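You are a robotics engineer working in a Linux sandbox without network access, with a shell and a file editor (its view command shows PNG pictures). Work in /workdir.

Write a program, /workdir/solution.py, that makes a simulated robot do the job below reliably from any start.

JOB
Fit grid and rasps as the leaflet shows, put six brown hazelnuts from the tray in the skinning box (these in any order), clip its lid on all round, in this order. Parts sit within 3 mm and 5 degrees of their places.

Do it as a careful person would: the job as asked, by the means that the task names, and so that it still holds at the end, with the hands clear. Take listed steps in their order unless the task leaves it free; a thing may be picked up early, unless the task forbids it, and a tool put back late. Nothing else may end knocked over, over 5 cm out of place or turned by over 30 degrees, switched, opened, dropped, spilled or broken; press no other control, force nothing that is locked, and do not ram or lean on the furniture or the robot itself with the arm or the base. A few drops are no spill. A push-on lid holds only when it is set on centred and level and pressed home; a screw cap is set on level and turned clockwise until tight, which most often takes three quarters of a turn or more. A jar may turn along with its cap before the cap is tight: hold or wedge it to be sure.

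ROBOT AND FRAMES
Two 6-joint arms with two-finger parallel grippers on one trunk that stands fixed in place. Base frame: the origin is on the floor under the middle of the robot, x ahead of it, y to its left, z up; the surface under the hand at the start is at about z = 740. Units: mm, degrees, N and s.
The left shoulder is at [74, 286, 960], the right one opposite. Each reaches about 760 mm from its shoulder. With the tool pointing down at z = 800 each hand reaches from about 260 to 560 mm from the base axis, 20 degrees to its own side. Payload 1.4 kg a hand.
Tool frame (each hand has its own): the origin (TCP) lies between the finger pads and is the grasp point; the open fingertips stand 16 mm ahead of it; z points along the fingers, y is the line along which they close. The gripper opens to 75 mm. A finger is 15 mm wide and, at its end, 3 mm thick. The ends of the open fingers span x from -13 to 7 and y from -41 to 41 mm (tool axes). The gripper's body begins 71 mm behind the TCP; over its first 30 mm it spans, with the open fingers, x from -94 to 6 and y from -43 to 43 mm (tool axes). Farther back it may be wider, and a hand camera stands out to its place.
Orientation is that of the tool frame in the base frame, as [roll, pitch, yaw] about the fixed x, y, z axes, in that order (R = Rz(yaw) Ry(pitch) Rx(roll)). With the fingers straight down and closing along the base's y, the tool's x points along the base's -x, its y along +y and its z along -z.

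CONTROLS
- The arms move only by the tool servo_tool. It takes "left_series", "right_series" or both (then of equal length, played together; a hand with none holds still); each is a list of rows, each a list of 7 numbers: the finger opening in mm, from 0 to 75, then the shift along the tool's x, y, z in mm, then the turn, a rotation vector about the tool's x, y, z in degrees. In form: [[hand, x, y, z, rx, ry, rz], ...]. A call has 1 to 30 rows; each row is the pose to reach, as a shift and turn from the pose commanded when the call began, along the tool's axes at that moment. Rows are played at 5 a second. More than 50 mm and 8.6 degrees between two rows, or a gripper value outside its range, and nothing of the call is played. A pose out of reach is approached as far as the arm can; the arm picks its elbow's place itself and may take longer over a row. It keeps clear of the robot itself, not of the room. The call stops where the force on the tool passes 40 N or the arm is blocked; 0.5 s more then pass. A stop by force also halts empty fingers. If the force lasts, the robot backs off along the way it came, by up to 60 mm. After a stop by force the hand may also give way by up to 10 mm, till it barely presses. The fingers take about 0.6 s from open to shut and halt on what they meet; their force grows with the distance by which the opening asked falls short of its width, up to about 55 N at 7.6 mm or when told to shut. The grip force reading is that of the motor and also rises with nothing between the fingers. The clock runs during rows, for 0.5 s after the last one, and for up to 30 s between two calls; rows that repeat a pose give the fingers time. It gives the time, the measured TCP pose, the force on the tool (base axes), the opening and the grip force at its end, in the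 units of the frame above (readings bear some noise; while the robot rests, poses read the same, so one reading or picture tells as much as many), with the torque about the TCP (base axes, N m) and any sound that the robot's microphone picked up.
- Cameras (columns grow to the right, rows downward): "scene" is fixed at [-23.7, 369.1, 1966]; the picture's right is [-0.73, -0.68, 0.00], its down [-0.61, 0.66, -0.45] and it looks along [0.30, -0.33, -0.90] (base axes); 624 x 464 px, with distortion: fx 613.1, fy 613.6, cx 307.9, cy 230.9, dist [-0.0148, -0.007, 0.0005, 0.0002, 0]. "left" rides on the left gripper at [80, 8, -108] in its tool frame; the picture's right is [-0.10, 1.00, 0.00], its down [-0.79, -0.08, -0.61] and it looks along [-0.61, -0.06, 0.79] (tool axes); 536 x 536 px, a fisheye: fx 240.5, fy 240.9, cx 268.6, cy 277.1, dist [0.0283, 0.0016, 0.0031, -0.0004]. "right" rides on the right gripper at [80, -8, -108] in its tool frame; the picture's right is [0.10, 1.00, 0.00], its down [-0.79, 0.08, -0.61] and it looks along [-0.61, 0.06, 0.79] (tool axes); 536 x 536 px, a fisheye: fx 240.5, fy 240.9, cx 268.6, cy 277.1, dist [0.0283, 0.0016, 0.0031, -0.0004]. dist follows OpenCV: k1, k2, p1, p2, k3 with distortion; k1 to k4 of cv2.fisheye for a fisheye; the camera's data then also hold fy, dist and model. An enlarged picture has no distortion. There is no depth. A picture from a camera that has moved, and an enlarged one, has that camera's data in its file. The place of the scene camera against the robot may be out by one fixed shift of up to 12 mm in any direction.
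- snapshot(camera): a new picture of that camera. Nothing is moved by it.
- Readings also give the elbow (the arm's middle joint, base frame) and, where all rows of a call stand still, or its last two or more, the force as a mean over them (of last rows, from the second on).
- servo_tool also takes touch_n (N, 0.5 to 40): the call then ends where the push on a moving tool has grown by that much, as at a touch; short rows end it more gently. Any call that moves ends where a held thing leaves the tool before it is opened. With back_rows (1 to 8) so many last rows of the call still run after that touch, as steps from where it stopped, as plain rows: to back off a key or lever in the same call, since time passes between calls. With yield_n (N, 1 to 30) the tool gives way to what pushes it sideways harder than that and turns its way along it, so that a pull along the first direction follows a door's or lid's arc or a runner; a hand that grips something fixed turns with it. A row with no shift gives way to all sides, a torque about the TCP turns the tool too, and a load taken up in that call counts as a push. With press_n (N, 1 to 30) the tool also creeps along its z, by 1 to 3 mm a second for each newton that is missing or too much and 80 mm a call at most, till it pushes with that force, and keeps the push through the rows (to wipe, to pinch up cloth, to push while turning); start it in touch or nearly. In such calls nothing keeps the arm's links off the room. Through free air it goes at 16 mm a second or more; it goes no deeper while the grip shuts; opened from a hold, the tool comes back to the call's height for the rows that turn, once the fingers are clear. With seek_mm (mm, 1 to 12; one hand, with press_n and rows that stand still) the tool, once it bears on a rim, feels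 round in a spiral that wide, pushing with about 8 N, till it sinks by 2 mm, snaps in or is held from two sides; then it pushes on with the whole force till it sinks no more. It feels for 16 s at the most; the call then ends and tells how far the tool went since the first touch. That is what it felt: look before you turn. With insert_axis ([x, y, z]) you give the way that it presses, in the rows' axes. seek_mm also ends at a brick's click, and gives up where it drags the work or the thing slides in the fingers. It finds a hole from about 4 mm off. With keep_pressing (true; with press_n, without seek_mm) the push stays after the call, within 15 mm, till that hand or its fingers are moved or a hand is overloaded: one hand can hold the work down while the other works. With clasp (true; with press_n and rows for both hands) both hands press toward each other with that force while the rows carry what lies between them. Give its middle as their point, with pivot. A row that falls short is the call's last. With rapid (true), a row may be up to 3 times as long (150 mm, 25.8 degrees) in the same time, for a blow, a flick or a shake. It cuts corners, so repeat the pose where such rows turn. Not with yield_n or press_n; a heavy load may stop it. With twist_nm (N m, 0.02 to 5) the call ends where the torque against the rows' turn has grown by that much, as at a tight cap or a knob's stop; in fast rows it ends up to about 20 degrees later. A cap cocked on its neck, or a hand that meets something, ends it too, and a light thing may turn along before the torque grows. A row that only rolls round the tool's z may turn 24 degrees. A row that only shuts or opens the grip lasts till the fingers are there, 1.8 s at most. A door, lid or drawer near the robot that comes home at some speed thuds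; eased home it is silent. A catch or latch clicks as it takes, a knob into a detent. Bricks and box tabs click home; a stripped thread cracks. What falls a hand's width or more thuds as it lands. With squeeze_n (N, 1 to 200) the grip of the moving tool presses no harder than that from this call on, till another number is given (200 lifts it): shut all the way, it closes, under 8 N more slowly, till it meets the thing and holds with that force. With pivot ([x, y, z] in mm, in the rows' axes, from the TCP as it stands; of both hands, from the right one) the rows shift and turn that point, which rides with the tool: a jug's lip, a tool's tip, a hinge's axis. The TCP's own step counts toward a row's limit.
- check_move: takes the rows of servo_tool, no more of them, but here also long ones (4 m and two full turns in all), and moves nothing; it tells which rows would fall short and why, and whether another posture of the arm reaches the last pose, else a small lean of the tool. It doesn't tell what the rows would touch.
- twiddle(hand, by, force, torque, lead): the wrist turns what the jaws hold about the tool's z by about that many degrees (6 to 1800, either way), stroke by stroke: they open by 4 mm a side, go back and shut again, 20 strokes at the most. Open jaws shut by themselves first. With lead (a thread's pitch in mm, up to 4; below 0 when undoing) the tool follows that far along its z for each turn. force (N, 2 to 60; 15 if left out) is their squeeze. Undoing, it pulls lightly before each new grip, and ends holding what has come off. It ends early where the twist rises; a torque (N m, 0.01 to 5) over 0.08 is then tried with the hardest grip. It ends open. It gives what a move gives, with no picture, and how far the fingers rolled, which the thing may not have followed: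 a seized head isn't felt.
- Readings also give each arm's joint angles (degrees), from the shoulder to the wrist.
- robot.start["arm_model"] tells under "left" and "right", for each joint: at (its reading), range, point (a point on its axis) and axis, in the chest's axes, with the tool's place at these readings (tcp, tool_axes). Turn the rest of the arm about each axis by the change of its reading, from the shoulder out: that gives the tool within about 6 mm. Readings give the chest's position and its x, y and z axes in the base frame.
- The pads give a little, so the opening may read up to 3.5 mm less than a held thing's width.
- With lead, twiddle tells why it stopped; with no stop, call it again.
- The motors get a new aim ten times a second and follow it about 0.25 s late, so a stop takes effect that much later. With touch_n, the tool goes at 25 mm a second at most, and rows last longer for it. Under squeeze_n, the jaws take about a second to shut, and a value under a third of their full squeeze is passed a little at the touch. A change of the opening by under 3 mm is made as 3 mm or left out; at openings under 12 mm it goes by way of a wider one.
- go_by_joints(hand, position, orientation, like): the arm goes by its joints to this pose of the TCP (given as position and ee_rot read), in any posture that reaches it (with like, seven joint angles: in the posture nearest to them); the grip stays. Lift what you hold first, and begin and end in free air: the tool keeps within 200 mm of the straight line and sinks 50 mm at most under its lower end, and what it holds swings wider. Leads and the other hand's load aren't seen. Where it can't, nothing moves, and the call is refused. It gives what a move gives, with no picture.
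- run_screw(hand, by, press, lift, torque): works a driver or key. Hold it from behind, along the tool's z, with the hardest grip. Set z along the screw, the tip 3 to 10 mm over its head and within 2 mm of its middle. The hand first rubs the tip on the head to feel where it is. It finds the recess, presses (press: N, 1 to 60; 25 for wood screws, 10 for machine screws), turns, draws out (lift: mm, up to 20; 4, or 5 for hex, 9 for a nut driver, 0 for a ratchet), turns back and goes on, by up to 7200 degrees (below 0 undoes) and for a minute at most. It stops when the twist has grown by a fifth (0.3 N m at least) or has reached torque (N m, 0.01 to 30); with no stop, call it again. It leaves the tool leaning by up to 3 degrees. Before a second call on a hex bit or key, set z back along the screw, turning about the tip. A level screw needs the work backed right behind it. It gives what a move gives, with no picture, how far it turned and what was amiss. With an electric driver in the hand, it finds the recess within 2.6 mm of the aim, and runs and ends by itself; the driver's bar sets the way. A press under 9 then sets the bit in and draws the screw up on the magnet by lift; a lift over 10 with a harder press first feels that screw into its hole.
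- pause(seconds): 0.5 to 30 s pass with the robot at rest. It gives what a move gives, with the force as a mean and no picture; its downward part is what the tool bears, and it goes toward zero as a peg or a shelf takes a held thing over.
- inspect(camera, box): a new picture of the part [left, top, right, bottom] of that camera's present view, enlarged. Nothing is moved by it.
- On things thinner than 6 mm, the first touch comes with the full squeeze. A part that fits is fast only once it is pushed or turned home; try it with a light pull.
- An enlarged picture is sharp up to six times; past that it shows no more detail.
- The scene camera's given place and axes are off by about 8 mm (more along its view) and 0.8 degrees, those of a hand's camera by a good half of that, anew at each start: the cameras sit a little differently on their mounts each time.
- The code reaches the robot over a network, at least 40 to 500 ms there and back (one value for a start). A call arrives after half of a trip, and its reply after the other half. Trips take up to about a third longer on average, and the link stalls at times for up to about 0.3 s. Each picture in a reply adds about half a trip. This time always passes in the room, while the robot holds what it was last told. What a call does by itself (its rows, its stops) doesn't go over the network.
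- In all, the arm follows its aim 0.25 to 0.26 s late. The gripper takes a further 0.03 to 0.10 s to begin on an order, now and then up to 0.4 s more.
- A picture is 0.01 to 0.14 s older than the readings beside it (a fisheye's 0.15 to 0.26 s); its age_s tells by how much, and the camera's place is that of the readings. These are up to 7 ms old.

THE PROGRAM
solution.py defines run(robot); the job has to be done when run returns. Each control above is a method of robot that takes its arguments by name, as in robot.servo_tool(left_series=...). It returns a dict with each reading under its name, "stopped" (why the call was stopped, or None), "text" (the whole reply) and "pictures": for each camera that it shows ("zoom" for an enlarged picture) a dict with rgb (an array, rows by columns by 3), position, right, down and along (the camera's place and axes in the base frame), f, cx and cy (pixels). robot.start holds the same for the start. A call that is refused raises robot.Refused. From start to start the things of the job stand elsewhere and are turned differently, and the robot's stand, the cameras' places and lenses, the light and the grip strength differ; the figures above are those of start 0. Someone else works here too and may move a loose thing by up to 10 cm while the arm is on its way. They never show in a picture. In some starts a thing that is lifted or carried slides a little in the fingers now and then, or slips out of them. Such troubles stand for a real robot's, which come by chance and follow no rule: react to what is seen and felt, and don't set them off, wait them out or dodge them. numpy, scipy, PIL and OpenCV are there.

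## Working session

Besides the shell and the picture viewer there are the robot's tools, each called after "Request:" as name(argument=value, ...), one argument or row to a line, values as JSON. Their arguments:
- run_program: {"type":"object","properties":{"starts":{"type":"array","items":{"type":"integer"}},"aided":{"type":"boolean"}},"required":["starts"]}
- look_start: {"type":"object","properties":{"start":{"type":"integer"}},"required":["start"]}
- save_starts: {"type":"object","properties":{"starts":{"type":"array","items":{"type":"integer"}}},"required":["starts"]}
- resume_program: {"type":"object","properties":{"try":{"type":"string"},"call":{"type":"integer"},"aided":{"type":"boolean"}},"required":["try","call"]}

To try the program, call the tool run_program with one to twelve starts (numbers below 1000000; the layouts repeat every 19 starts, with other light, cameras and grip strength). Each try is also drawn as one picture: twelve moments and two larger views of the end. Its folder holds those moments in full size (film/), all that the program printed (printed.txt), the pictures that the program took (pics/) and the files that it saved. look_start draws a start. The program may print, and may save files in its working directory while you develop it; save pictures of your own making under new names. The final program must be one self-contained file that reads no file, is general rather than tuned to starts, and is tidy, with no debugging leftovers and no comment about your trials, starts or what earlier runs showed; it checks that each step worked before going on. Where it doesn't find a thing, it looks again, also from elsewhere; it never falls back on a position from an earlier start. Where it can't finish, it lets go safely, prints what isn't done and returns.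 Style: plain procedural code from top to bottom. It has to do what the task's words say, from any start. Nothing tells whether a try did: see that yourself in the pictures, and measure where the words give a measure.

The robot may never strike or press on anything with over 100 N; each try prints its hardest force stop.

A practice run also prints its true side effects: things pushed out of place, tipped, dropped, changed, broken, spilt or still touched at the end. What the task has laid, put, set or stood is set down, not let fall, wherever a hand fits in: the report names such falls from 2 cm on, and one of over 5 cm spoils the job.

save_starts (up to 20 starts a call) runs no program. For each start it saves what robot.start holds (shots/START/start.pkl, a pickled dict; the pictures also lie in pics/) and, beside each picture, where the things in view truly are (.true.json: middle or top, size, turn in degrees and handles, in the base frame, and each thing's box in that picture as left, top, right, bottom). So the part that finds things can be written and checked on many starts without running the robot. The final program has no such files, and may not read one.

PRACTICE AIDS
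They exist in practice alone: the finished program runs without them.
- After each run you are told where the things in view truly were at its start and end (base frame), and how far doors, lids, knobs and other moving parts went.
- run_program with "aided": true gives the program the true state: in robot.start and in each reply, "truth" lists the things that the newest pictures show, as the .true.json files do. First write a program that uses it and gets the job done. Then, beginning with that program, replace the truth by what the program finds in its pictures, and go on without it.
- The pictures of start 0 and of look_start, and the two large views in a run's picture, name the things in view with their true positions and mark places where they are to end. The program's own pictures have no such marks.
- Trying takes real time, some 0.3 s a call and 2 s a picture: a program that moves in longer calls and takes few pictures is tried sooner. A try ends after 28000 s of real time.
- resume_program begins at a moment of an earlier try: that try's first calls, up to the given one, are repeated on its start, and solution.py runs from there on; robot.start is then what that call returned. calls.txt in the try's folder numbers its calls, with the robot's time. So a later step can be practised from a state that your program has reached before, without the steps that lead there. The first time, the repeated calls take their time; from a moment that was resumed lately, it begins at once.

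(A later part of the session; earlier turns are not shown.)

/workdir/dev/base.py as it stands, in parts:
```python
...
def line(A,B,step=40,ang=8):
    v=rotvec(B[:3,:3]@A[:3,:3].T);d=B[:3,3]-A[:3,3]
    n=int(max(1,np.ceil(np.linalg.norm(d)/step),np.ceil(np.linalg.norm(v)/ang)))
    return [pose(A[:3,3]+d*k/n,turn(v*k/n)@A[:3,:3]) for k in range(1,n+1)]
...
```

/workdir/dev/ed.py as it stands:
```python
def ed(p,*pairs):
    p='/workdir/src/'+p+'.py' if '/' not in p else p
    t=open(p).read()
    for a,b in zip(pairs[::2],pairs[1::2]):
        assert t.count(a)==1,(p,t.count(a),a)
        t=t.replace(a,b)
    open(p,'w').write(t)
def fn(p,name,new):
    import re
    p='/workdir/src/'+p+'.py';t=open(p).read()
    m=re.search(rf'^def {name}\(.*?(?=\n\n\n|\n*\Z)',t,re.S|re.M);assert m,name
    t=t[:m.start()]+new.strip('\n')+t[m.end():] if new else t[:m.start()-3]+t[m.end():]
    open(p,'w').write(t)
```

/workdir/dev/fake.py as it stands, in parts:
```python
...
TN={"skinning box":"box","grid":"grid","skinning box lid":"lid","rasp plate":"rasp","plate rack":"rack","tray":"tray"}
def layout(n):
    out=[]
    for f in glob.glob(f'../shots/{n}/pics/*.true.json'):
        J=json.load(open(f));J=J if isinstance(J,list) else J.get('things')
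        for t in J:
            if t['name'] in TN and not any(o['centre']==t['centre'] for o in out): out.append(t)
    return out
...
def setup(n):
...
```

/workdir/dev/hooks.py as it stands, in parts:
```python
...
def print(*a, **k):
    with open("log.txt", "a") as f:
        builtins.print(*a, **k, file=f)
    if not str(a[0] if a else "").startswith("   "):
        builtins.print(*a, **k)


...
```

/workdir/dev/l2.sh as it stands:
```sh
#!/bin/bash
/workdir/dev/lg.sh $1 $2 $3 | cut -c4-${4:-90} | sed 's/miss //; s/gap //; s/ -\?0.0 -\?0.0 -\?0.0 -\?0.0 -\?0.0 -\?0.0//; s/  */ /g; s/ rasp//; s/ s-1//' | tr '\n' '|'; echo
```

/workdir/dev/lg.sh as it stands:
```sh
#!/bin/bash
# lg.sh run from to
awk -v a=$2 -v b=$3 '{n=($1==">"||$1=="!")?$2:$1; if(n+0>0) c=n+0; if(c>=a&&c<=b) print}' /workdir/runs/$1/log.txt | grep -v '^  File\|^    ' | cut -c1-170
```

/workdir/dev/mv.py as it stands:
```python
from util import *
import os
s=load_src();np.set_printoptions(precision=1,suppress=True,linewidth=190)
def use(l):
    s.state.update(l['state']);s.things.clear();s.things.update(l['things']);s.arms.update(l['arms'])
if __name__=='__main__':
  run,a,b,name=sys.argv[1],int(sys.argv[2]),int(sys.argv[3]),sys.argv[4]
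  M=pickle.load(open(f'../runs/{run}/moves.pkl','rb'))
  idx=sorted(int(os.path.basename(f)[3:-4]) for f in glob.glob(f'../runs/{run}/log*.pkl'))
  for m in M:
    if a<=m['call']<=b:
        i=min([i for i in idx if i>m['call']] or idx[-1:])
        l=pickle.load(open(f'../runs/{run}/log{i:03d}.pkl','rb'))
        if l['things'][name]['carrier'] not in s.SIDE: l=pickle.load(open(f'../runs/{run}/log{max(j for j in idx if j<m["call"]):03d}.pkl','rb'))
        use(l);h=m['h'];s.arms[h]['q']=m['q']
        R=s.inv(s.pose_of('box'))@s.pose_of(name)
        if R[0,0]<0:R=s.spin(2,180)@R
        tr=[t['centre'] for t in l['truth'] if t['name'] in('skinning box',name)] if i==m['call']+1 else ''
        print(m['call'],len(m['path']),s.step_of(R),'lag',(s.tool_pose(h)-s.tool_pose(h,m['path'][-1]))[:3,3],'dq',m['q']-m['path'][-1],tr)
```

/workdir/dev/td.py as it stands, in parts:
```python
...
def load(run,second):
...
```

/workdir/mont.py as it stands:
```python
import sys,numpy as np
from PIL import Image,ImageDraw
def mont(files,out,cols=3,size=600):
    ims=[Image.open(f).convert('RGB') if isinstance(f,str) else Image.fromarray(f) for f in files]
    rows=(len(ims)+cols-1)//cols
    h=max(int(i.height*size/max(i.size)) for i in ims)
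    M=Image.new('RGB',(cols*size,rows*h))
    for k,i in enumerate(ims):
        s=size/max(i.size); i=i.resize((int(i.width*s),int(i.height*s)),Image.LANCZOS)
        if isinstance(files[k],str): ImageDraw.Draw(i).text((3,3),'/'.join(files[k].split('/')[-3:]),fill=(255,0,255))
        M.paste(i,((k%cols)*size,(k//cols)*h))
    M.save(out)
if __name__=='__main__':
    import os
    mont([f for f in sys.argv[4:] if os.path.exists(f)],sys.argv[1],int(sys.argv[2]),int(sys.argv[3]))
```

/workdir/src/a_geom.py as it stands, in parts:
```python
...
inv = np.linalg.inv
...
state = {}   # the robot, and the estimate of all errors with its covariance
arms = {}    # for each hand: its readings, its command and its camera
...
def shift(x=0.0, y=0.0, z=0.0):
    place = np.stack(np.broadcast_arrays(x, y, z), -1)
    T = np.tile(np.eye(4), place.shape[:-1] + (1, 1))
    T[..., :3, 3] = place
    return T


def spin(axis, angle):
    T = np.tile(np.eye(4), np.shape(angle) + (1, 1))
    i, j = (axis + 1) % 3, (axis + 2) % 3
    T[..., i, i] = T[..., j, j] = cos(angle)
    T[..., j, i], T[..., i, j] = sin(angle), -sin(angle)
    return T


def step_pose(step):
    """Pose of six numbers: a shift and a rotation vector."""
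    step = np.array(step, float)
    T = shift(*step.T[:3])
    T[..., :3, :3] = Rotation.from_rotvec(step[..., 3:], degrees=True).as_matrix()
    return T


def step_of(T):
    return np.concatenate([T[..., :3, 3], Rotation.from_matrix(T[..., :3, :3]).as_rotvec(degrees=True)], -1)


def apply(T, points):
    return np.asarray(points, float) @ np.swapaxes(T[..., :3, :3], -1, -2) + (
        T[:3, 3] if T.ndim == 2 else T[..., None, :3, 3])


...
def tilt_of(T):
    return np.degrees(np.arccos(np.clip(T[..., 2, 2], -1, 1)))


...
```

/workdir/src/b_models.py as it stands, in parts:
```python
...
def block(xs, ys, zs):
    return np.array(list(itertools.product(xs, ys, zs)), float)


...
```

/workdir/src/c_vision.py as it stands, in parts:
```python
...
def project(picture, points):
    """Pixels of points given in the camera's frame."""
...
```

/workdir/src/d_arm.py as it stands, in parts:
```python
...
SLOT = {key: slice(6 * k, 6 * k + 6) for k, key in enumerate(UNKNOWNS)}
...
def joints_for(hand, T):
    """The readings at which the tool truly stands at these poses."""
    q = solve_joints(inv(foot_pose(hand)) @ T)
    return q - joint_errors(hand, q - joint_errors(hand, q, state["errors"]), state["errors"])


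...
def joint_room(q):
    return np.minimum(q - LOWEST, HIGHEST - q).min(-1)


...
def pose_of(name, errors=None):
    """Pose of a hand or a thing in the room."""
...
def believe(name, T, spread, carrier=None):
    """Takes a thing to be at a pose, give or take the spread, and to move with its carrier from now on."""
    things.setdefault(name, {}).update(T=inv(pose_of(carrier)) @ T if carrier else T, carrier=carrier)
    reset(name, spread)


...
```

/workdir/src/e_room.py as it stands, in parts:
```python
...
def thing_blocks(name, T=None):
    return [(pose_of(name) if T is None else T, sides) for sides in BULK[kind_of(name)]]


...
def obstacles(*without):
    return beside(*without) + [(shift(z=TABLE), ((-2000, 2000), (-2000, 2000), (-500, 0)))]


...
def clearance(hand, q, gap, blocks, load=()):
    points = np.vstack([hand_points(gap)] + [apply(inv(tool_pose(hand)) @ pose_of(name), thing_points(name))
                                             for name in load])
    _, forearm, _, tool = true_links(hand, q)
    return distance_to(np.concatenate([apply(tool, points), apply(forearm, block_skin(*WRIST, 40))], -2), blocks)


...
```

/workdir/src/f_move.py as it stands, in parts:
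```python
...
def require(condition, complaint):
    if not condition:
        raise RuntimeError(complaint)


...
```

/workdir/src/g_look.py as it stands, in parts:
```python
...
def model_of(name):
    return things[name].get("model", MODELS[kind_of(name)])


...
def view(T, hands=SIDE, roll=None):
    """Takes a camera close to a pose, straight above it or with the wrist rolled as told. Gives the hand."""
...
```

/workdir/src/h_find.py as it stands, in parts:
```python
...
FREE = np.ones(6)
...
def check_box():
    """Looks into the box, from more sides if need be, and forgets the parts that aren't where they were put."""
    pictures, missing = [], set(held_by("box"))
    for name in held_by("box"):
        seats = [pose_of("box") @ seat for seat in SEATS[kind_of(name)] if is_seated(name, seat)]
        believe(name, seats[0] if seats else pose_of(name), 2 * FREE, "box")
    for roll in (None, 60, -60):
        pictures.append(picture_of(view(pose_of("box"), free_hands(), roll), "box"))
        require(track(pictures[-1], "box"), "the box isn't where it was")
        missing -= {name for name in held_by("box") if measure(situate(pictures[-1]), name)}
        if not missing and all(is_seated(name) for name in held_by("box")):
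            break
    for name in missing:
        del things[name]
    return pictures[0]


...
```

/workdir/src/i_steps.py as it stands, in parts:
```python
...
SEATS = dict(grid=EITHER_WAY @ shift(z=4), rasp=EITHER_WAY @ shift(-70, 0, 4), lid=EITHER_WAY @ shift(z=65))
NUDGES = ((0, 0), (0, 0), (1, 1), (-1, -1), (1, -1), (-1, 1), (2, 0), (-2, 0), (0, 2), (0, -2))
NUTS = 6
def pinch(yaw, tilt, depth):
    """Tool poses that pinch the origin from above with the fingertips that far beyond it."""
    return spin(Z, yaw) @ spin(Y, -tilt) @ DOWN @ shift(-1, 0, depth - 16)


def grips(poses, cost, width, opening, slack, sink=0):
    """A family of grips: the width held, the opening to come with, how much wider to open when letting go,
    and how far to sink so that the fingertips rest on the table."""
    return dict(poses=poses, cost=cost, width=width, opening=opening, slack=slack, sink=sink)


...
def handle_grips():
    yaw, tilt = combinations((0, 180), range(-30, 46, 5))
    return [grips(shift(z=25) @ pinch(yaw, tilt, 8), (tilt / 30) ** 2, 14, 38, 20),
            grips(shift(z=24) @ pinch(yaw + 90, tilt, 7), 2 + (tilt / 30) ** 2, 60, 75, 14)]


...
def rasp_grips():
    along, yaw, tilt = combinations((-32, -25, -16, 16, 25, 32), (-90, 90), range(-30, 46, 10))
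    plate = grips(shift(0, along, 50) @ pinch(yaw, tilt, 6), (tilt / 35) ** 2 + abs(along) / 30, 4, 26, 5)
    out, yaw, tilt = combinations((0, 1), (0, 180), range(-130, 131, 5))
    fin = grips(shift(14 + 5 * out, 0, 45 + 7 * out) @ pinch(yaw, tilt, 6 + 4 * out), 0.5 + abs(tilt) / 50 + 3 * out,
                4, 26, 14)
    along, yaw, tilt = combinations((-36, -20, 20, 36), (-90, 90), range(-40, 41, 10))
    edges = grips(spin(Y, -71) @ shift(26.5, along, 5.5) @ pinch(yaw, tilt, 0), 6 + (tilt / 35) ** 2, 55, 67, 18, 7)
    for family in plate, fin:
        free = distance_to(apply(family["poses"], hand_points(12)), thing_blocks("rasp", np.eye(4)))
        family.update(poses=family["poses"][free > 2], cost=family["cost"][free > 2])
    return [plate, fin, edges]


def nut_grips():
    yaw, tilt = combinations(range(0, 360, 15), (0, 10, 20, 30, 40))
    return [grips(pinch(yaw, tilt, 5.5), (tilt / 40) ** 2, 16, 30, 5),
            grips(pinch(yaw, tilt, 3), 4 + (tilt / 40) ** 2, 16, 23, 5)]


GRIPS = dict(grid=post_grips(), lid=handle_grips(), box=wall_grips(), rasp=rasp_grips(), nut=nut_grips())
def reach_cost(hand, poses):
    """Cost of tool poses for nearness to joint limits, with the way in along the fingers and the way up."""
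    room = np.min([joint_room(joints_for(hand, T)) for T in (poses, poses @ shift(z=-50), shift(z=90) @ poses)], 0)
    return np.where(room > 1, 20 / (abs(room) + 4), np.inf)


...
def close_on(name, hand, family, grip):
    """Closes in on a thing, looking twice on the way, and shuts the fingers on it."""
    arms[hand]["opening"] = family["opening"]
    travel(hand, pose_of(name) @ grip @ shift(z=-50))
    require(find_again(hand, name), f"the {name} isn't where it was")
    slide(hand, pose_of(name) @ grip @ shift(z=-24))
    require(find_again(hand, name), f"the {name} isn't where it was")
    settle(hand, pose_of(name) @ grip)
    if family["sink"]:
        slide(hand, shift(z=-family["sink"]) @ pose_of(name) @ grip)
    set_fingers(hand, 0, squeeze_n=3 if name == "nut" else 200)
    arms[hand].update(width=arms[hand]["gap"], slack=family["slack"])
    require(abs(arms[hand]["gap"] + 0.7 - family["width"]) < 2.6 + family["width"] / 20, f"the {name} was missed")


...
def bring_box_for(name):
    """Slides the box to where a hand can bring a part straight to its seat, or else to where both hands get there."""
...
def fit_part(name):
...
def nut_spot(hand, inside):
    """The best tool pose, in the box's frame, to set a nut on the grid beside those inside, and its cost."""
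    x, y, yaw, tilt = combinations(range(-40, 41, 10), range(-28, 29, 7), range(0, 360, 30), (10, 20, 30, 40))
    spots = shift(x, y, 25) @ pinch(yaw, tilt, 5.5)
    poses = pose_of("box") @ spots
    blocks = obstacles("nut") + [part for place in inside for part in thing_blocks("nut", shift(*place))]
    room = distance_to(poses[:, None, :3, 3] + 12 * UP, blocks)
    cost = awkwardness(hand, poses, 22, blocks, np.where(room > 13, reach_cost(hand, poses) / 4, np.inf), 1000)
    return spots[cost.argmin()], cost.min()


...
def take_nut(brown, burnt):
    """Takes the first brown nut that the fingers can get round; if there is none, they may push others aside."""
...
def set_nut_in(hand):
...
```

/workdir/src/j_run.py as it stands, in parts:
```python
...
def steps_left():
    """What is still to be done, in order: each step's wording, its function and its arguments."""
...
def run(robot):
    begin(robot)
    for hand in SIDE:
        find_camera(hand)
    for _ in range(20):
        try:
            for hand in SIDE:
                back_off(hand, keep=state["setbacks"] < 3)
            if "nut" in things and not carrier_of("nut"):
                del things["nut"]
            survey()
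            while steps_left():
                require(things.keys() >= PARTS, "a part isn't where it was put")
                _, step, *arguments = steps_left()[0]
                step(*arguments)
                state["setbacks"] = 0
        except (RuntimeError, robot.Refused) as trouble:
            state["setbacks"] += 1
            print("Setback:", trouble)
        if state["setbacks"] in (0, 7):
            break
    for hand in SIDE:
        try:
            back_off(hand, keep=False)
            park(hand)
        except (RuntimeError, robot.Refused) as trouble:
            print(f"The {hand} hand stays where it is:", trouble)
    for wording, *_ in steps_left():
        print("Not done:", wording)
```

Request:
resume_program(
  try="018_start3",
  call=325,
  aided=true,
)

```text
start 3: the program ran to its end; ended at 689 s after 22 calls; force stops 0; side effects: skin nut3 is still touched; picture: runs/021_start3/film.png
truly, at the start (base frame, mm): skinning box middle [578.0, -32.0, 775.0], turned -82.0 degrees; grid middle [415.0, 7.0, 764.0], turned 3.0 degrees; rasp plate middle [643.0, -199.0, 768.0], turned 2.0 degrees; rasp plate middle [622.0, -336.0, 749.0], turned 119.0 degrees; brown hazelnut middle [428.0, -211.0, 749.0], turned -44.0 degrees; skinning box inside top [578.0, -32.0, 755.0], turned -82.0 degrees; brown hazelnut middle [358.0, -178.0, 749.0], turned 92.0 degrees; brown hazelnut middle [385.0, -155.0, 749.0], turned -41.0 degrees; brown hazelnut middle [411.0, -130.0, 749.0], turned -152.0 degrees; brown hazelnut middle [355.0, -141.0, 749.0], turned -17.0 degrees; brown hazelnut middle [393.0, -194.0, 749.0], turned 129.0 degrees; skinning box lid middle [528.0, 199.0, 757.0], turned -119.0 degrees; burnt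 hazelnut middle [369.0, -219.0, 749.0], turned 76.0 degrees; tray middle [392.0, -173.0, 748.0], turned 103.0 degrees; burnt hazelnut middle [424.0, -169.0, 749.0], turned 11.0 degrees; skinning box right clip middle [479.0, 108.0, 746.0], turned to 0.0 degrees (shut 0.0, open 90.0)
truly, at the end (base frame, mm): skinning box middle [582.0, -66.0, 775.0], turned 89.0 degrees; grid middle [582.0, -66.0, 768.0], turned 88.0 degrees; rasp plate middle [582.0, -126.0, 772.0], turned -91.0 degrees; rasp plate middle [582.0, -6.0, 772.0], turned 89.0 degrees; brown hazelnut middle [567.0, -68.0, 762.0], turned -105.0 degrees; skinning box inside top [582.0, -66.0, 755.0], turned 89.0 degrees; brown hazelnut middle [357.0, -178.0, 749.0], turned 92.0 degrees; brown hazelnut middle [427.0, -210.0, 749.0], turned -44.0 degrees; brown hazelnut middle [410.0, -130.0, 749.0], turned -152.0 degrees; brown hazelnut middle [354.0, -140.0, 749.0], turned -17.0 degrees; brown hazelnut middle [395.0, -195.0, 779.0], turned 120.0 degrees; skinning box lid middle [528.0, 199.0, 757.0], turned -119.0 degrees; tray middle [390.0, -172.0, 748.0], turned 103.0 degrees; burnt hazelnut middle [423.0, -169.0, 749.0], turned 11.0 degrees; burnt hazelnut middle [368.0, -219.0, 749.0], turned 76.0 degrees; plate rack middle [585.0, -245.0, 759.0], turned -90.0 degrees
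truly, parts that move: skinning box right clip turns from 0 (shut) to 90 (open) degrees: 0 at the start, 0 to 0 on the way, 0 at the end
N 330 [ 399.9 -222.6  886.6] 21.1 [-2.   0.1 -0.4] bro[355,-141,749]-17 bro[358,-178,749]92 bro[393,-194,749]129 bro[411,-130,749]-152 bro[428,-211,749]-44 bur[369,-219,749]76 bur[424,-169,749]11 tra[392,-173,748]103
N 333 [ 391.5 -194.1  811.8] 30.1 [-0.5 -0.5  0.7] bro[355,-141,749]-17 bro[358,-178,749]92 bro[393,-194,749]129 bro[411,-130,749]-152 bro[428,-211,749]-44 bur[369,-219,749]76 bur[424,-169,749]11 tra[392,-173,748]103
N 336 [ 391.1 -193.6  783.8] 30.1 [1.2 0.7 0.2] bro[355,-141,749]-17 bro[358,-178,749]92 bro[393,-194,749]129 bro[411,-130,749]-152 bro[428,-211,749]-44 bur[369,-219,749]76 bur[424,-169,749]11 tra[392,-173,748]103
N 339 [ 390.1 -192.7  759.7] 30.1 [-0.3 -0.5  1.3] bro[355,-141,749]-17 bro[358,-178,749]92 bro[393,-194,749]129 bro[411,-130,749]-152 bro[428,-211,749]-44 bur[369,-219,749]76 bur[424,-169,749]11 tra[392,-173,748]103
N 341 [ 390.9 -193.   759.7] 15.8 [-0.5 -1.3  2.1] bro[354,-140,749]-17 bro[357,-178,749]92 bro[394,-195,749]120 bro[410,-130,749]-152 bro[427,-210,749]-44 bur[368,-219,749]76 bur[423,-169,749]11 tra[390,-172,748]103
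N 343 [ 391.  -193.1  768.9] 15.8 [ 0.1 -0.7 -1.2] bro[354,-140,749]-17 bro[357,-178,749]92 bro[394,-195,758]120 bro[410,-130,749]-152 bro[427,-210,749]-44 bur[368,-219,749]76 bur[423,-169,749]11 tra[390,-172,748]103
N 345 [ 391.5 -193.2  769.1] 15.2 [ 0.   0.9 -0.8] bro[354,-140,749]-17 bro[357,-178,749]92 bro[394,-195,758]120 bro[410,-130,749]-152 bro[427,-210,749]-44 bur[368,-219,749]76 bur[423,-169,749]11 tra[390,-172,748]103
N 347 [ 392.3 -193.2  790.5] 15.2 [-0.1  1.  -1.4] bro[354,-140,749]-17 bro[357,-178,749]92 bro[395,-195,779]120 bro[410,-130,749]-152 bro[427,-210,749]-44 bur[368,-219,749]76 bur[423,-169,749]11 tra[390,-172,748]103
```

```bash
cd /workdir && sed -i 's/grips(pinch(yaw, tilt, 5.5), (tilt \/ 40) \*\* 2, 16, 30, 5)/grips(pinch(yaw, tilt, 4), (tilt \/ 40) ** 2, 16, 28, 5)/; s/spots = shift(x, y, 25) @ pinch(yaw, tilt, 5.5)/spots = shift(x, y, 25) @ pinch(yaw, tilt, 4)/' src/i_steps.py && grep "found" runs/018_start3/log.txt | sed 's/  */ /g' | grep -o "second rasp \[[^]]*\]\|box \[[^]]*\]" | tr '\n' ' '; echo; dev/l2.sh 018_start3 186 197; dev/l2.sh 018_start3 223 286 60; rm -f v/*; ls runs/018_start3/o1[89]*.jpg runs/018_start3/o2[2-5]*.jpg | sed 's/.*\/o//' | tr '\n' ' '
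```

```text
box [573. -33. 740. -0. -0. 98.] second rasp [ 631. -359. 769. -64. -103. -37.] box [574. -33. 740. -0. 0. 98.] second rasp [ 604. -314. 743. 30. 51. -56.] box [558. -32. 740. 0. -0. 69.] second rasp [ 605. -313. 742. 30. 51. -56.] box [538. 6. 740. 0. -0. 27.] second rasp [ 672. -363. 743. -38. -84. -38.] box [578. -67. 740. -0. -0. -92.] second rasp [577. 3. 746. -1. 2. -90.] 
187 r second: ok 1.00/37 s2 0.2 1.3 1.3 -0.1 -0.6 0.1|> 188 r 0.4 0.6 -0.5 67.1|189 r second: ok 1.00/47 s2 -1.1 0.5 -1.0 -0.2 0.1 0.2|> 190 r -0.6 1.3 0.8 67.1|> 191 r -0.3 -0.2 0.5 67.1|> 192 r 0.7 0.1 6.8 67.1|!! 193 RuntimeError('the second was missed') ['fit_part', 'fetch', 'take', 'close_|back: the second was missed|> 194 l 0.4 0.1 -0.2 74.8|> 196 r 1.2 0.8 2.6 2.6|
224 r second: ok 1.00/48 s2 0.8 -0.1 0.8 0.2 -0.1 0.|> 225 r 0.1 1.3 -1.0 26.0|226 r second: ok 1.00/26 s1 0.0 -0.4 0.2 0.0 0.0 -0.|> 227 r -0.6 -1.2 0.9 26.0|> 228 r -0.9 -0.1 0.9 26.0|> 230 r -1.1 -0.3 -4.5 3.1 [ -48.7 -389. 43.6|231 r second: ok 1.00/59 s1 0.3 -0.9 -0.2 -0.1 0.2 0|>> 231 hand_over right second|>> 231 put_down right second|> 234 r -0.2 -1.6 -2.0 3.1 [-134.1 53.4 15.2|> 235 r 0.0 0.2 0.1 3.1 [-132.8 54.9 11.7]|> 236 r 0.7 -0.2 0.8 3.1 [-132.3 54.3 6.4]|> 237 r 0.4 0.4 2.2 3.1 [-132.4 55. 1.7]|> 238 r 2.7 1.2 7.9 3.1 [-129.7 54.6 2.3]|> 239 r 0.5 -0.4 0.6 3.1 [-129.4 53.9 3. ]|> 241 r 0.3 0.1 -1.3 23.1|>> 241 slide_box|243 r grid: ok 1.00/83 s3 -0.5 -0.7 -0.7 -0.2 -0.6 -0.1|> 244 r 1.2 -0.3 0.1 34.1|245 r grid: ok 0.99/79 s3 0.5 -1.3 -0.1 0.0 -0.2 -0.0|> 246 r -0.2 1.3 -0.6 34.1|> 249 r 0.7 5.3 2.4 11.4|> 250 r -0.1 0.3 -0.0 11.4|> 252 r -0.9 -1.3 -2.0 23.5|253 r grid: ok 1.00/107 s4 8.1 0.5 -0.1 -0.3 -0.1 1.8|253 r box: ok 0.90/174 s3 -0.6 -0.0 0.3 0.1 -0.2 -0.2|256 r second: ok 1.00/55 s3 -1.3 0.2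 1.1 -0.2 1.3 0.|> 257 r 0.2 0.9 -0.3 26.4|258 r second: ok 1.00/47 s3 -0.1 -1.2 -1.1 -0.2 0.0 |> 259 r 0.5 1.0 -1.1 26.4|> 260 r -0.4 0.3 -1.2 26.4|> 262 r 0.6 -1.5 -0.5 3.1 [ -54.8 -180.2 46.5]|263 r second: ok 1.00/47 s0 0.1 -0.1 -0.3 -0.5 0.0 -|265 r second: ok 1.00/44 s2 -0.1 0.2 -0.2 0.1 0.0 -0|265 r box: ok 0.97/120 s1 -0.6 -0.2 0.3 0.1 0.1 -0.0|> 266 r -0.8 -1.2 -3.1 3.1 [-68.3 -1.1 79.7]|267 r second: ok 1.00/44 s0 -0.1 0.1 -0.1 0.0 0.1 -0|267 r box: ok 0.94/116 s2 -0.4 -0.2 0.4 0.1 -0.0 -0.0|> 268 r -0.8 -1.4 -0.5 3.1 [-68.3 -1.1 73.4]|269 r second: ok 1.00/44 s0 0.1 0.1 -0.0 0.0 -0.2 -0|269 r box: ok 0.96/104 s1 -0.5 -0.0 0.3 0.0 -0.0 0.1|> 270 r -0.4 -0.9 -1.8 3.1 [-69. -0.5 62.2]|271 r second: ok 1.00/38 s0 -0.1 0.0 -0.0 0.0 0.1 0.|271 r box: ok 0.93/87 s3 -0.3 -0.4 -0.4 -0.1 0.1 0.2|> 272 r 0.1 -0.1 1.4 3.1 [-69.9 0.4 53.4]|273 r second: ok 1.00/31 s0 -0.1 0.0 -0.0 0.0 0.1 -0|273 r box: ok 0.93/87 s1 0.1 0.2 0.0 -0.0 -0.0 -0.2|> 274 r -0.6 -0.1 -0.1 3.1 [-69.9 -0.5 27.9]|275 r second: ok 1.00/23 s0 -0.0 0.0 -0.0 -0.0 -0.0 |275 r box: ok 0.80/54 s2 -0.1 0.1 0.1 0.1 -0.1 0.2|> 276 r 1.0 0.4 18.6 3.1 [-70.5 1.4 22.7]|> 278 r -0.4 0.6 2.0 3.1 [-66.7 1.7 17.1]|> 280 r -0.5 -0.9 -3.0 16.9|282 r box: ok 0.89/159 s2 2.1 -0.1 -0.2 -0.1 -0.2 -0.0|282 r grid: ok 0.99/143 s1 -0.6 -0.2 0.5 0.4 -0.7 -1.0|282 r first: ok 1.00/38 s4 -2.0 -1.8 -1.3 -1.0 1.4 0|282 r second: ok 1.00/30 s12 -0.6 -1.9 -2.3 -1.0 2.8|284 r box: ok 0.85/158 s3 1.5 0.6 0.5 0.0 0.0 -0.1|284 r grid: ok 0.99/140 s5 -0.8 0.3 0.2 -0.3 0.7 -0.1|284 r first: ok 1.00/36 s3 0.3 -0.0 1.0 0.6 0.1 -0.3|284 r second: ok 0.85/9 s34 1.0 -1.2 -6.1 -2.1 -0.8 |286 r box: ok 0.97/230 s1 0.9 0.5 0.2 -0.0 0.0 -0.2|286 r grid: ok 0.99/116 s1 0.0 0.4 -0.3 -0.1 0.0 0.0|286 r first: ok 1.00/28 s1 -0.1 -0.1 0.1 -0.0 -0.1 0|286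 r second: ok 1.00/25 s16 -2.3 -0.8 -3.0 0.0 0.5 |!! 286 RuntimeError("the second isn't seated") ['fit|back: the second isn't seated|
185.jpg 187.jpg 189.jpg 220.jpg 222.jpg 224.jpg 226.jpg 231.jpg 243.jpg 245.jpg 253.jpg 256.jpg 258.jpg 
```

```bash
cd /workdir/dev && cat > tg.py <<'EOF'
from mv import *
run,name=sys.argv[1],sys.argv[2]
for c in sys.argv[3:]:
    use(pickle.load(open(f'../runs/{run}/ck_{c}.pkl','rb')))
    print(c,s.step_of(s.pose_of(name)),s.tilt_of(s.pose_of(name)),'low',s.apply(s.pose_of(name),s.model_of(name)['corners'])[:,2].round().tolist())
    for h in s.SIDE:
        for i,f in enumerate(s.GRIPS['rasp']):
            P=s.pose_of(name)@f['poses'];q=s.joints_for(h,P);ok=np.isfinite(s.reach_cost(h,P))
            if ok.any(): print('  ',h,i,ok.sum(),'free',np.sort(s.clearance(h,q[ok],f['opening'],s.obstacles(name)))[::-1][:5])
EOF
python3 tg.py 018_start3 'second rasp' 134 145 172; cd ..; ls runs/018_start3/film | tr '\n' ' '; python3 mont.py v/a.jpg 3 400 runs/018_start3/o18{7,9}.jpg runs/018_start3/o220.jpg
```

```text
134 [ 604.2 -313.2  743.1   30.2   50.8  -55.9] 56.55388765997292 low [746.0, 776.0, 746.0, 776.0, 743.0, 772.0, 743.0, 772.0, 745.0, 745.0, 741.0, 742.0, 758.0, 772.0, 758.0, 772.0, 741.0, 756.0, 741.0, 756.0]
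   right 2 14 free [ 0.6 -1.5 -3.2 -5.  -6.2]
145 [ 604.2 -313.4  743.1   30.3   50.8  -56. ] 56.56155042710262 low [746.0, 776.0, 746.0, 776.0, 743.0, 772.0, 743.0, 772.0, 745.0, 745.0, 741.0, 742.0, 758.0, 772.0, 758.0, 772.0, 741.0, 756.0, 741.0, 756.0]
   right 2 14 free [ 0.8 -1.3 -3.  -4.8 -6.2]
172 [ 604.5 -312.5  742.5   30.4   50.9  -55.9] 56.66775450596986 low [745.0, 775.0, 746.0, 775.0, 742.0, 771.0, 742.0, 772.0, 744.0, 744.0, 741.0, 741.0, 757.0, 772.0, 757.0, 772.0, 741.0, 755.0, 741.0, 755.0]
   right 2 13 free [ 2.4  0.3 -1.5 -2.5 -3.4]
00_0s.png 01_51s.png 02_77s.png 03_117s.png 04_198s.png 05_273s.png 06_356s.png 07_507s.png 08_702s.png 09_921s.png 10_1022s.png 11_1160s.png 
```

View /workdir/v/a.jpg

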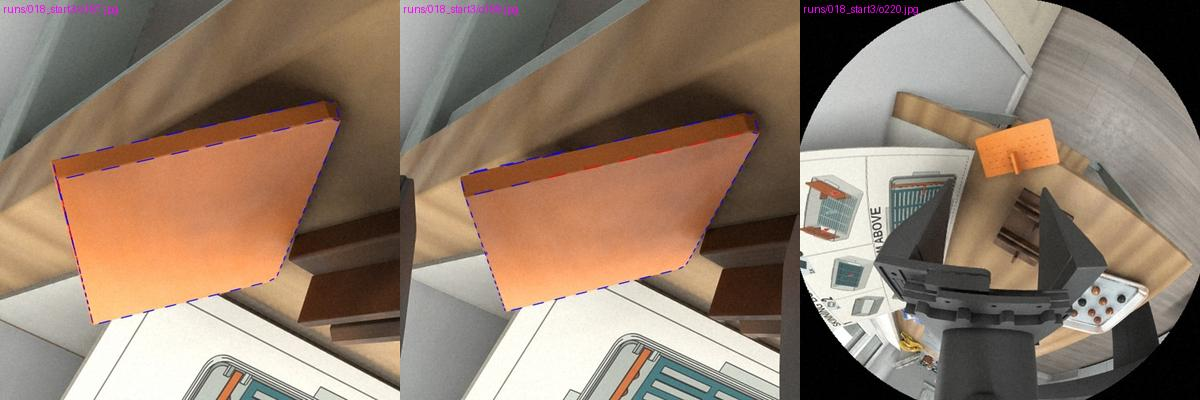

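```bash
cd /workdir && python3 - <<'EOF'
import sys;sys.path.insert(0,'dev')
from ed import *
ed('i_steps','''    edges = grips(spin(Y, -71) @ shift(26.5, along, 5.5) @ pinch(yaw, tilt, 0), 6 + (tilt / 35) ** 2, 55, 67, 18, 7)
''','''    edges = grips(ASTRIDE @ shift(0, along, 9) @ pinch(yaw, tilt, 0), 6 + (tilt / 35) ** 2, 55, 67, 18, 10)
''','''NUDGES = (''','''ASTRIDE = spin(Y, -71) @ shift(27)  # midway between fingertips that span a rasp lying on its fin
NUDGES = (''',
'''    require(abs(arms[hand]["gap"] + 0.7 - family["width"]) < 2.6 + family["width"] / 20, f"the {name} was missed")
''','''    if family["sink"] and 1 < arms[hand]["gap"] < 6:  # the fingers have stood the rasp up between them
        believe(name, pose_of(name) @ ASTRIDE, FREE)
    else:
        require(abs(arms[hand]["gap"] + 0.7 - family["width"]) < 2.6 + family["width"] / 20, f"the {name} was missed")
''','''(tilt / 30) ** 2, 14, 38, 20)''','''(tilt / 20) ** 2, 14, 38, 20)''')
ed('h_find','''        believe(name, seats[0] if seats else pose_of(name), 2 * FREE, "box")''','''        believe(name, seats[0] if seats else pose_of(name), (2 if seats else 5) * FREE, "box")''')
ed('j_run','''            while steps_left():
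                require(''','''            for _ in range(30):
                if not steps_left():
                    break
                require(''')
EOF
cat dev/fake.py
```

```text
"""Kinematic dry run of the planner on the saved layouts: no physics, perfect vision."""
from util import *
import json,time,traceback
s=load_src();np.set_printoptions(precision=1,suppress=True,linewidth=190)
from scipy.spatial.transform import Rotation as Rot
TN={"skinning box":"box","grid":"grid","skinning box lid":"lid","rasp plate":"rasp","plate rack":"rack","tray":"tray"}
def layout(n):
    out=[]
    for f in glob.glob(f'../shots/{n}/pics/*.true.json'):
        J=json.load(open(f));J=J if isinstance(J,list) else J.get('things')
        for t in J:
            if t['name'] in TN and not any(o['centre']==t['centre'] for o in out): out.append(t)
    return out
class Fake:
    Refused=ValueError
    def __init__(r,n): r.start=pickle.load(open(f'../shots/{n}/start.pkl','rb'));r.now=dict(r.start);r.rows=0;r.calls=0;r.width=0
    def servo_tool(r,**k):
        for h in s.SIDE:
            if h+'_series' in k:
                rows=np.array(k[h+'_series']);P=s.step_pose(np.vstack([np.zeros(6),rows[:,1:]]));d=s.step_of(s.inv(P[:-1])@P[1:])
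                assert len(rows)<=30 and s.norm(d[:,:3],axis=1).max()<50 and s.norm(d[:,3:],axis=1).max()<8.6 and 0<=rows[:,0].min() and rows[:,0].max()<=75,d
                T=s.arms[h]['read']@P[-1];r.rows+=len(rows);r.calls+=1
                r.now.update({h+'_position':T[:3,3],h+'_ee_rot':Rot.from_matrix(T[:3,:3]).as_euler('xyz',degrees=True),h+'_finger_gap':rows[-1,0] or (r.now[h+'_finger_gap'] if s.arms[h]['opening']==0 else r.width)})
        return dict(r.now,stopped=None,text='heard: snap')
s.take_picture=lambda h,*a,**k:dict(hand=h);s.measure=lambda *a,**k:True
_co,_pd,_ho=s.close_on,s.put_down,s.hand_over
def close_on(name,hand,family,grip):
    s.state['robot'].width=family['width']-.5;G=s.pose_of(name)@grip
    print(f"{name[:4]}:{hand[0]}w{family['width']}s{family['slack']}t{s.tilt_of(G@s.DOWN):.0f}",end=' ')
    if s.carrier_of(name) in s.SIDE: print('OVER',G[:3,3].round(),'ang',np.degrees(np.arccos(G[:3,2]@s.tool_pose(s.OTHER[hand])[:3,2])).round(),end=' ')
    return _co(name,hand,family,grip)
s.FRICTION=0*s.FRICTION;s.close_on=close_on;s.pushing=lambda h,T,f:s.joints_for(h,T);s.situate=lambda p:p;s.sticks_out=lambda *a:False
def put_down(h,n):
    _pd(h,n);print('DOWN',s.pose_of(n)[:2,3].round(),s.tilt_of(s.pose_of(n)).round(),end=' ')
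s.put_down=put_down
_sb=s.slide_box
def slide_box(r):
    B=s.pose_of('box');_sb(r)
    if abs(B-s.pose_of('box')).max()>.1:print('->',s.pose_of('box')[:2,3].round(),round(s.yaw_of(s.pose_of('box'))),end=' ')
s.slide_box=slide_box
def setup(n):
    s.begin(Fake(n));k=0
    for t in layout(n):
        name=TN[t['name']];T=s.shift(*t['centre'][:2],t['foot_top_z'][0])@s.spin(2,t['yaw'])
        if name=='rasp':
            name=s.RASPS[k];k+=1;T=T@s.spin(2,180)@s.shift(-10)
            if t['tilt']>40: T=s.shift(*t['centre'])@s.spin(2,t['yaw']+180)@s.spin(1,56 if n==3 else -90)@s.shift(-10,0,-28);T[2,3]+=740-s.apply(T,s.MODELS['rasp']['corners'])[:,2].min()
        s.believe(name,T,np.ones(6))
    P=np.vstack([s.apply(s.pose_of(k),s.thing_points(k)) for k in s.things])
    s.state.update(leaflet=s.shift(P[:,0].max()+10,0,740),table=s.ConvexHull(P[:,:2]).equations)
if __name__=='__main__':
  for n in map(int,sys.argv[1:]):
    setup(n);t0=time.time();print(n,end=' ')
    for f,a in ((s.fit_part,('grid',)),(s.fit_part,s.RASPS[:1]),(s.fit_part,s.RASPS[1:]),(s.fit_lid,()),(s.clip_lid,())):
        try: f(*a)
        except RuntimeError as e:
            print('**',f.__name__,e,[x.name for x in traceback.extract_tb(e.__traceback__)][2:-1],end=' ')
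            for h in s.SIDE:
                for k in s.held_by(h): del s.things[k]
    print('| calls',s.state['robot'].calls,'rows',s.state['robot'].rows,'cpu %.0f'%(time.time()-t0),flush=True)
```

```bash
cd /workdir && python3 - <<'EOF'
import sys;sys.path.insert(0,'dev')
from ed import *
ed('/workdir/dev/fake.py','''if __name__=='__main__':''','''    ck={3:'018_start3/ck_066',11:'018_start11/ck_070'}.get(n)
    if ck:
        l=pickle.load(open(f'../runs/{ck}.pkl','rb'))
        for k,v in l['things'].items(): s.believe(k,v['T']@s.step_pose(l['state']['errors'][s.SLOT[k]]),np.ones(6))
        s.state.update(leaflet=l['state']['leaflet'],table=l['state']['table'])
    TN.update({"brown hazelnut":"b","burnt hazelnut":"d"});L=layout(n);del TN["brown hazelnut"],TN["burnt hazelnut"]
    NUT[:]=[[np.array(t['centre']) for t in L if t['name']==k] for k in ("brown hazelnut","burnt hazelnut")]
NUT=[];s.track_nut=lambda *a:True;s.nuts_inside=lambda *a:[]
def nuts():
    for k in (0,len(NUT[0])-1):
        s.view(s.pose_of('tray'));s.set_nut_in(s.take_nut([sorted(NUT[0],key=lambda p:p[0])[k]],NUT[1]))
if __name__=='__main__':''','(s.fit_lid,()),','(nuts,()),(s.fit_lid,()),',"""w{family['width']}s{family['slack']}t""","""w{family['width']}t""","{name[:4]}","{name[:2]}",
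"print('| calls',s.state['robot'].calls,'rows',s.state['robot'].rows,'cpu %.0f'%(time.time()-t0),flush=True)","print('|',s.state['robot'].calls,flush=True)","print('->',s.pose_of('box')[:2,3].round(),","print('->',*s.pose_of('box')[:2,3].round().astype(int),")
EOF
cd dev; export OMP_NUM_THREADS=1; (python3 fake.py 0 1 2 3 4 5 6 7 8 9 >f1.txt 2>&1 &  python3 fake.py 10 11 12 13 14 15 16 17 18 > f2.txt 2>&1; wait); cat f1.txt f2.txt
```

```text
0 gr:lw13t10 fi:rw4t15 gr:lw13t10 -> 397 21 -60 se:rw4t0 nu:rw16t0 nu:rw16t0 li:lw14t10 | 146
1 gr:lw13t20 gr:lw13t20 -> 385 51 -103 fi:rw4t10 gr:lw13t10 -> 365 71 -58 se:rw4t5 nu:rw16t0 nu:rw16t0 li:lw14t5 | 154
2 gr:lw13t20 gr:lw13t20 -> 423 14 77 fi:rw4t10 se:rw4t35 nu:rw16t0 nu:rw16t0 li:lw14t10 | 145
3 gr:rw13t30 gr:rw13t30 -> 514 -33 98 fi:rw4t36 gr:rw13t30 -> 554 -33 68 ** fit_part no hand can get at the second rasp ['fetch', 'take'] nu:rw16t0 nu:rw16t0 gr:rw13t30 -> 514 -33 98 li:lw60t35 li:rw60t30 -> 514 -13 158 | 145
4 gr:rw13t30 gr:rw13t30 -> 423 18 -87 fi:rw4t20 se:rw4t35 Traceback (most recent call last):
  File "/workdir/dev/fake.py", line 66, in <module>
    try: f(*a)
         ~^^^^
  File "/workdir/dev/fake.py", line 61, in nuts
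    s.view(s.pose_of('tray'));s.set_nut_in(s.take_nut([sorted(NUT[0],key=lambda p:p[0])[k]],NUT[1]))
           ~~~~~~~~~^^^^^^^^
  File "/workdir/src/d_arm.py", line 115, in pose_of
    T = things[name]["T"] @ step_pose(errors[..., SLOT[name]])
        ~~~~~~^^^^^^
KeyError: 'tray'
10 gr:lw13t20 fi:lw4t30 se:lw4t10 nu:lw16t0 nu:lw16t0 gr:lw13t20 -> 337 126 -90 li:lw14t5 | 148
11 gr:lw13t20 gr:lw13t20 -> 394 118 96 fi:rw4t20 gr:lw13t10 -> 434 138 -24 ** fit_part no hand can get at the second rasp ['fetch', 'take'] nu:rw16t0 nu:rw16t0 li:lw14t5 li:lw14t10 -> 414 138 -54 | 135
12 gr:rw13t30 gr:rw13t30 -> 432 -10 85 fi:rw4t30 gr:rw13t10 -> 432 -10 -35 se:rw4t30 nu:rw16t0 nu:rw16t0 li:lw14t15 | 143
13 gr:lw13t20 fi:rw4t10 gr:rw13t20 -> 407 -30 -59 se:rw4t0 nu:rw16t0 nu:rw16t0 li:lw14t15 | 138
14 gr:lw13t10 gr:lw13t20 -> 327 126 -83 fi:rw4t20 se:rw4t35 nu:rw16t0 nu:rw16t0 li:lw14t5 | 147
15 gr:lw13t20 gr:lw13t20 -> 470 78 -61 fi:lw4t35 gr:lw13t10 -> 390 138 59 se:rw4t10 nu:rw16t0 nu:rw16t0 li:lw14t0 | 145
16 gr:lw13t10 fi:rw4t15 gr:lw13t10 -> 345 82 -77 se:rw4t20 nu:rw16t0 nu:rw16t0 li:lw14t5 | 143
17 gr:rw13t30 gr:rw13t30 -> 425 5 -86 fi:rw4t20 se:rw4t20 nu:rw16t0 nu:rw16t0 li:lw14t10 li:lw14t15 -> 425 -15 -26 | 145
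18 gr:rw13t30 gr:rw13t30 -> 414 -36 -90 fi:rw4t10 se:rw4t35 se:lw4t70 OVER [ 364.  160. 1003.] ang 120.0 nu:rw16t0 nu:rw16t0 li:lw14t15 li:lw14t15 -> 434 -16 -30 | 158
```

```bash
cd /workdir/dev && cat > tg2.py <<'EOF'
from fake import *
name='second rasp'
for n in map(int,sys.argv[1:]):
    setup(n);s.fit_part('grid');s.fit_part('first rasp');print()
    for k in range(2):
      print(n,s.step_of(s.pose_of(name)),s.pose_of(name)[:3,2],'rack',s.step_of(s.pose_of('rack')),'leaf',s.step_of(s.state['leaflet']))
      for h in s.SIDE:
        for i,f in enumerate(s.GRIPS['rasp']):
            P=s.pose_of(name)@f['poses'];q=s.joints_for(h,P);ok=np.isfinite(s.reach_cost(h,P));r=s.joint_room(q)>0
            if r.any():
                fr=s.clearance(h,q,f['opening'],s.obstacles(name));b=np.where(ok,fr,-99).argmax()
                print('  ',h,i,r.sum(),ok.sum(),'free',np.sort(fr[r])[::-1][:3],np.sort(fr[ok])[::-1][:3],[round(float(s.clearance(h,q[b],f['opening'],B))) for B in (s.thing_blocks('rack'),s.thing_blocks('box'),s.obstacles()[-1:],s.obstacles()[3:4])])
      if not k:s.bring_box_for(name)
EOF
python3 tg2.py 3 11
```

```text
gr:rw13t30 gr:rw13t30 -> 514 -33 98 fi:rw4t36 
3 [ 604.4 -313.6  743.1   30.2   50.8  -55.9] [ 0.4 -0.7  0.6] rack [ 576.2 -252.7  740.     0.     0.    91.7] leaf [669.4 -98.  740.    0.    0.   -0.9]
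   right 2 14 13 free [ 0.7 -1.1 -3.1] [ 0.7 -1.1 -3.1] [1, 40, 7, 40]
gr:rw13t30 -> 554 -33 68 3 [ 604.4 -313.6  743.1   30.2   50.8  -55.9] [ 0.4 -0.7  0.6] rack [ 576.2 -252.7  740.     0.     0.    91.7] leaf [669.4 -98.  740.    0.    0.   -0.9]
   right 2 14 13 free [ 0.7 -1.1 -3.1] [ 0.7 -1.1 -3.1] [1, 40, 7, 40]
gr:lw13t20 gr:lw13t20 -> 394 118 96 fi:rw4t20 
11 [611.2 -27.3 747.2 -49.2 -83.5 -42.7] [-0.5  0.9 -0.1] rack [ 577.3 -103.9  740.     0.     0.    81.7] leaf [682.9  85.4 740.    0.    0.    0.2]
   left 0 15 5 free [-53.5 -54.8 -54.8] [-56.2 -56.6 -60.4] [40, -1, -56, -2]
   left 1 25 21 free [12.  11.6 11.4] [12.  11.6 11.4] [40, 36, 12, 40]
   right 0 6 3 free [-45.3 -45.4 -45.7] [-50.3 -50.6 -50.9] [37, -7, -50, 40]
gr:lw13t10 -> 434 138 -24 11 [611.2 -27.3 747.2 -49.2 -83.5 -42.7] [-0.5  0.9 -0.1] rack [ 577.3 -103.9  740.     0.     0.    81.7] leaf [682.9  85.4 740.    0.    0.    0.2]
   left 0 15 5 free [-53.5 -54.8 -54.8] [-56.2 -56.6 -60.4] [40, -6, -56, -2]
   left 1 25 21 free [1.8 0.9 0.5] [ 0.9 -0.9 -1.1] [39, 1, 11, 40]
   right 0 6 3 free [-45.3 -45.4 -45.7] [-50.3 -50.6 -50.9] [37, -7, -50, 40]
```

```bash
cd /workdir/dev && cat > trk.py <<'EOF'
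from mv import *
import cv2
ims=[]
for run,c in (('018_start3',220),('018_start3',222),('018_start3',172)):
    l=pickle.load(open(f'../runs/{run}/log{c:03d}.pkl','rb'));use(l);p=l['pic'];t=[t for t in l['truth'] if t['name']=='plate rack'][0]
    T=s.inv(p['pose'])@s.shift(*t['centre'][:2],740)@s.spin(2,t['yaw']);print(s.step_of(s.pose_of('rack')),t['centre'],t['yaw'])
    T=s.inv(p['pose'])@s.pose_of('rack')
    im=cv2.resize(p['rgb'],None,fx=4,fy=4,interpolation=cv2.INTER_CUBIC);U=[]
    for sides in eval(sys.argv[1]):
        u=(s.project(p,s.apply(T,s.block(*sides)))*4+1.5).astype(int);U.append(u)
        for a in range(8):
            for b in (1,2,4):
                if a<a^b: cv2.line(im,tuple(map(int,u[a])),tuple(map(int,u[a^b])),(0,255,0),1)
    U=np.vstack(U);m=(U.max(0)+U.min(0))//2;r=int((U.max(0)-U.min(0)).max()*.6)
    ims.append(cv2.resize(cv2.getRectSubPix(im,(2*r,2*r),tuple(map(float,m))),(420,420),interpolation=cv2.INTER_AREA))
cv2.imwrite('../v/a.jpg',(255*(np.hstack(ims)[:,:,::-1]/255)**.6))
EOF
python3 trk.py "[((-55,55),(-40,40),(0,8)),((-38,38),(-35,35),(8,38))]"
```

```text
[ 576.4 -245.9  740.     0.     0.    89.9] [585.0, -245.0, 759.0] -90.0
[ 576.4 -245.9  740.     0.     0.    89.9] [585.0, -245.0, 759.0] -90.0
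[ 575.9 -248.   740.     0.     0.   -86.2] [585.0, -245.0, 759.0] -90.0[ WARN:0@0.564] global loadsave.cpp:1063 imwrite_ Unsupported depth image for selected encoder is fallbacked to CV_8U.
```

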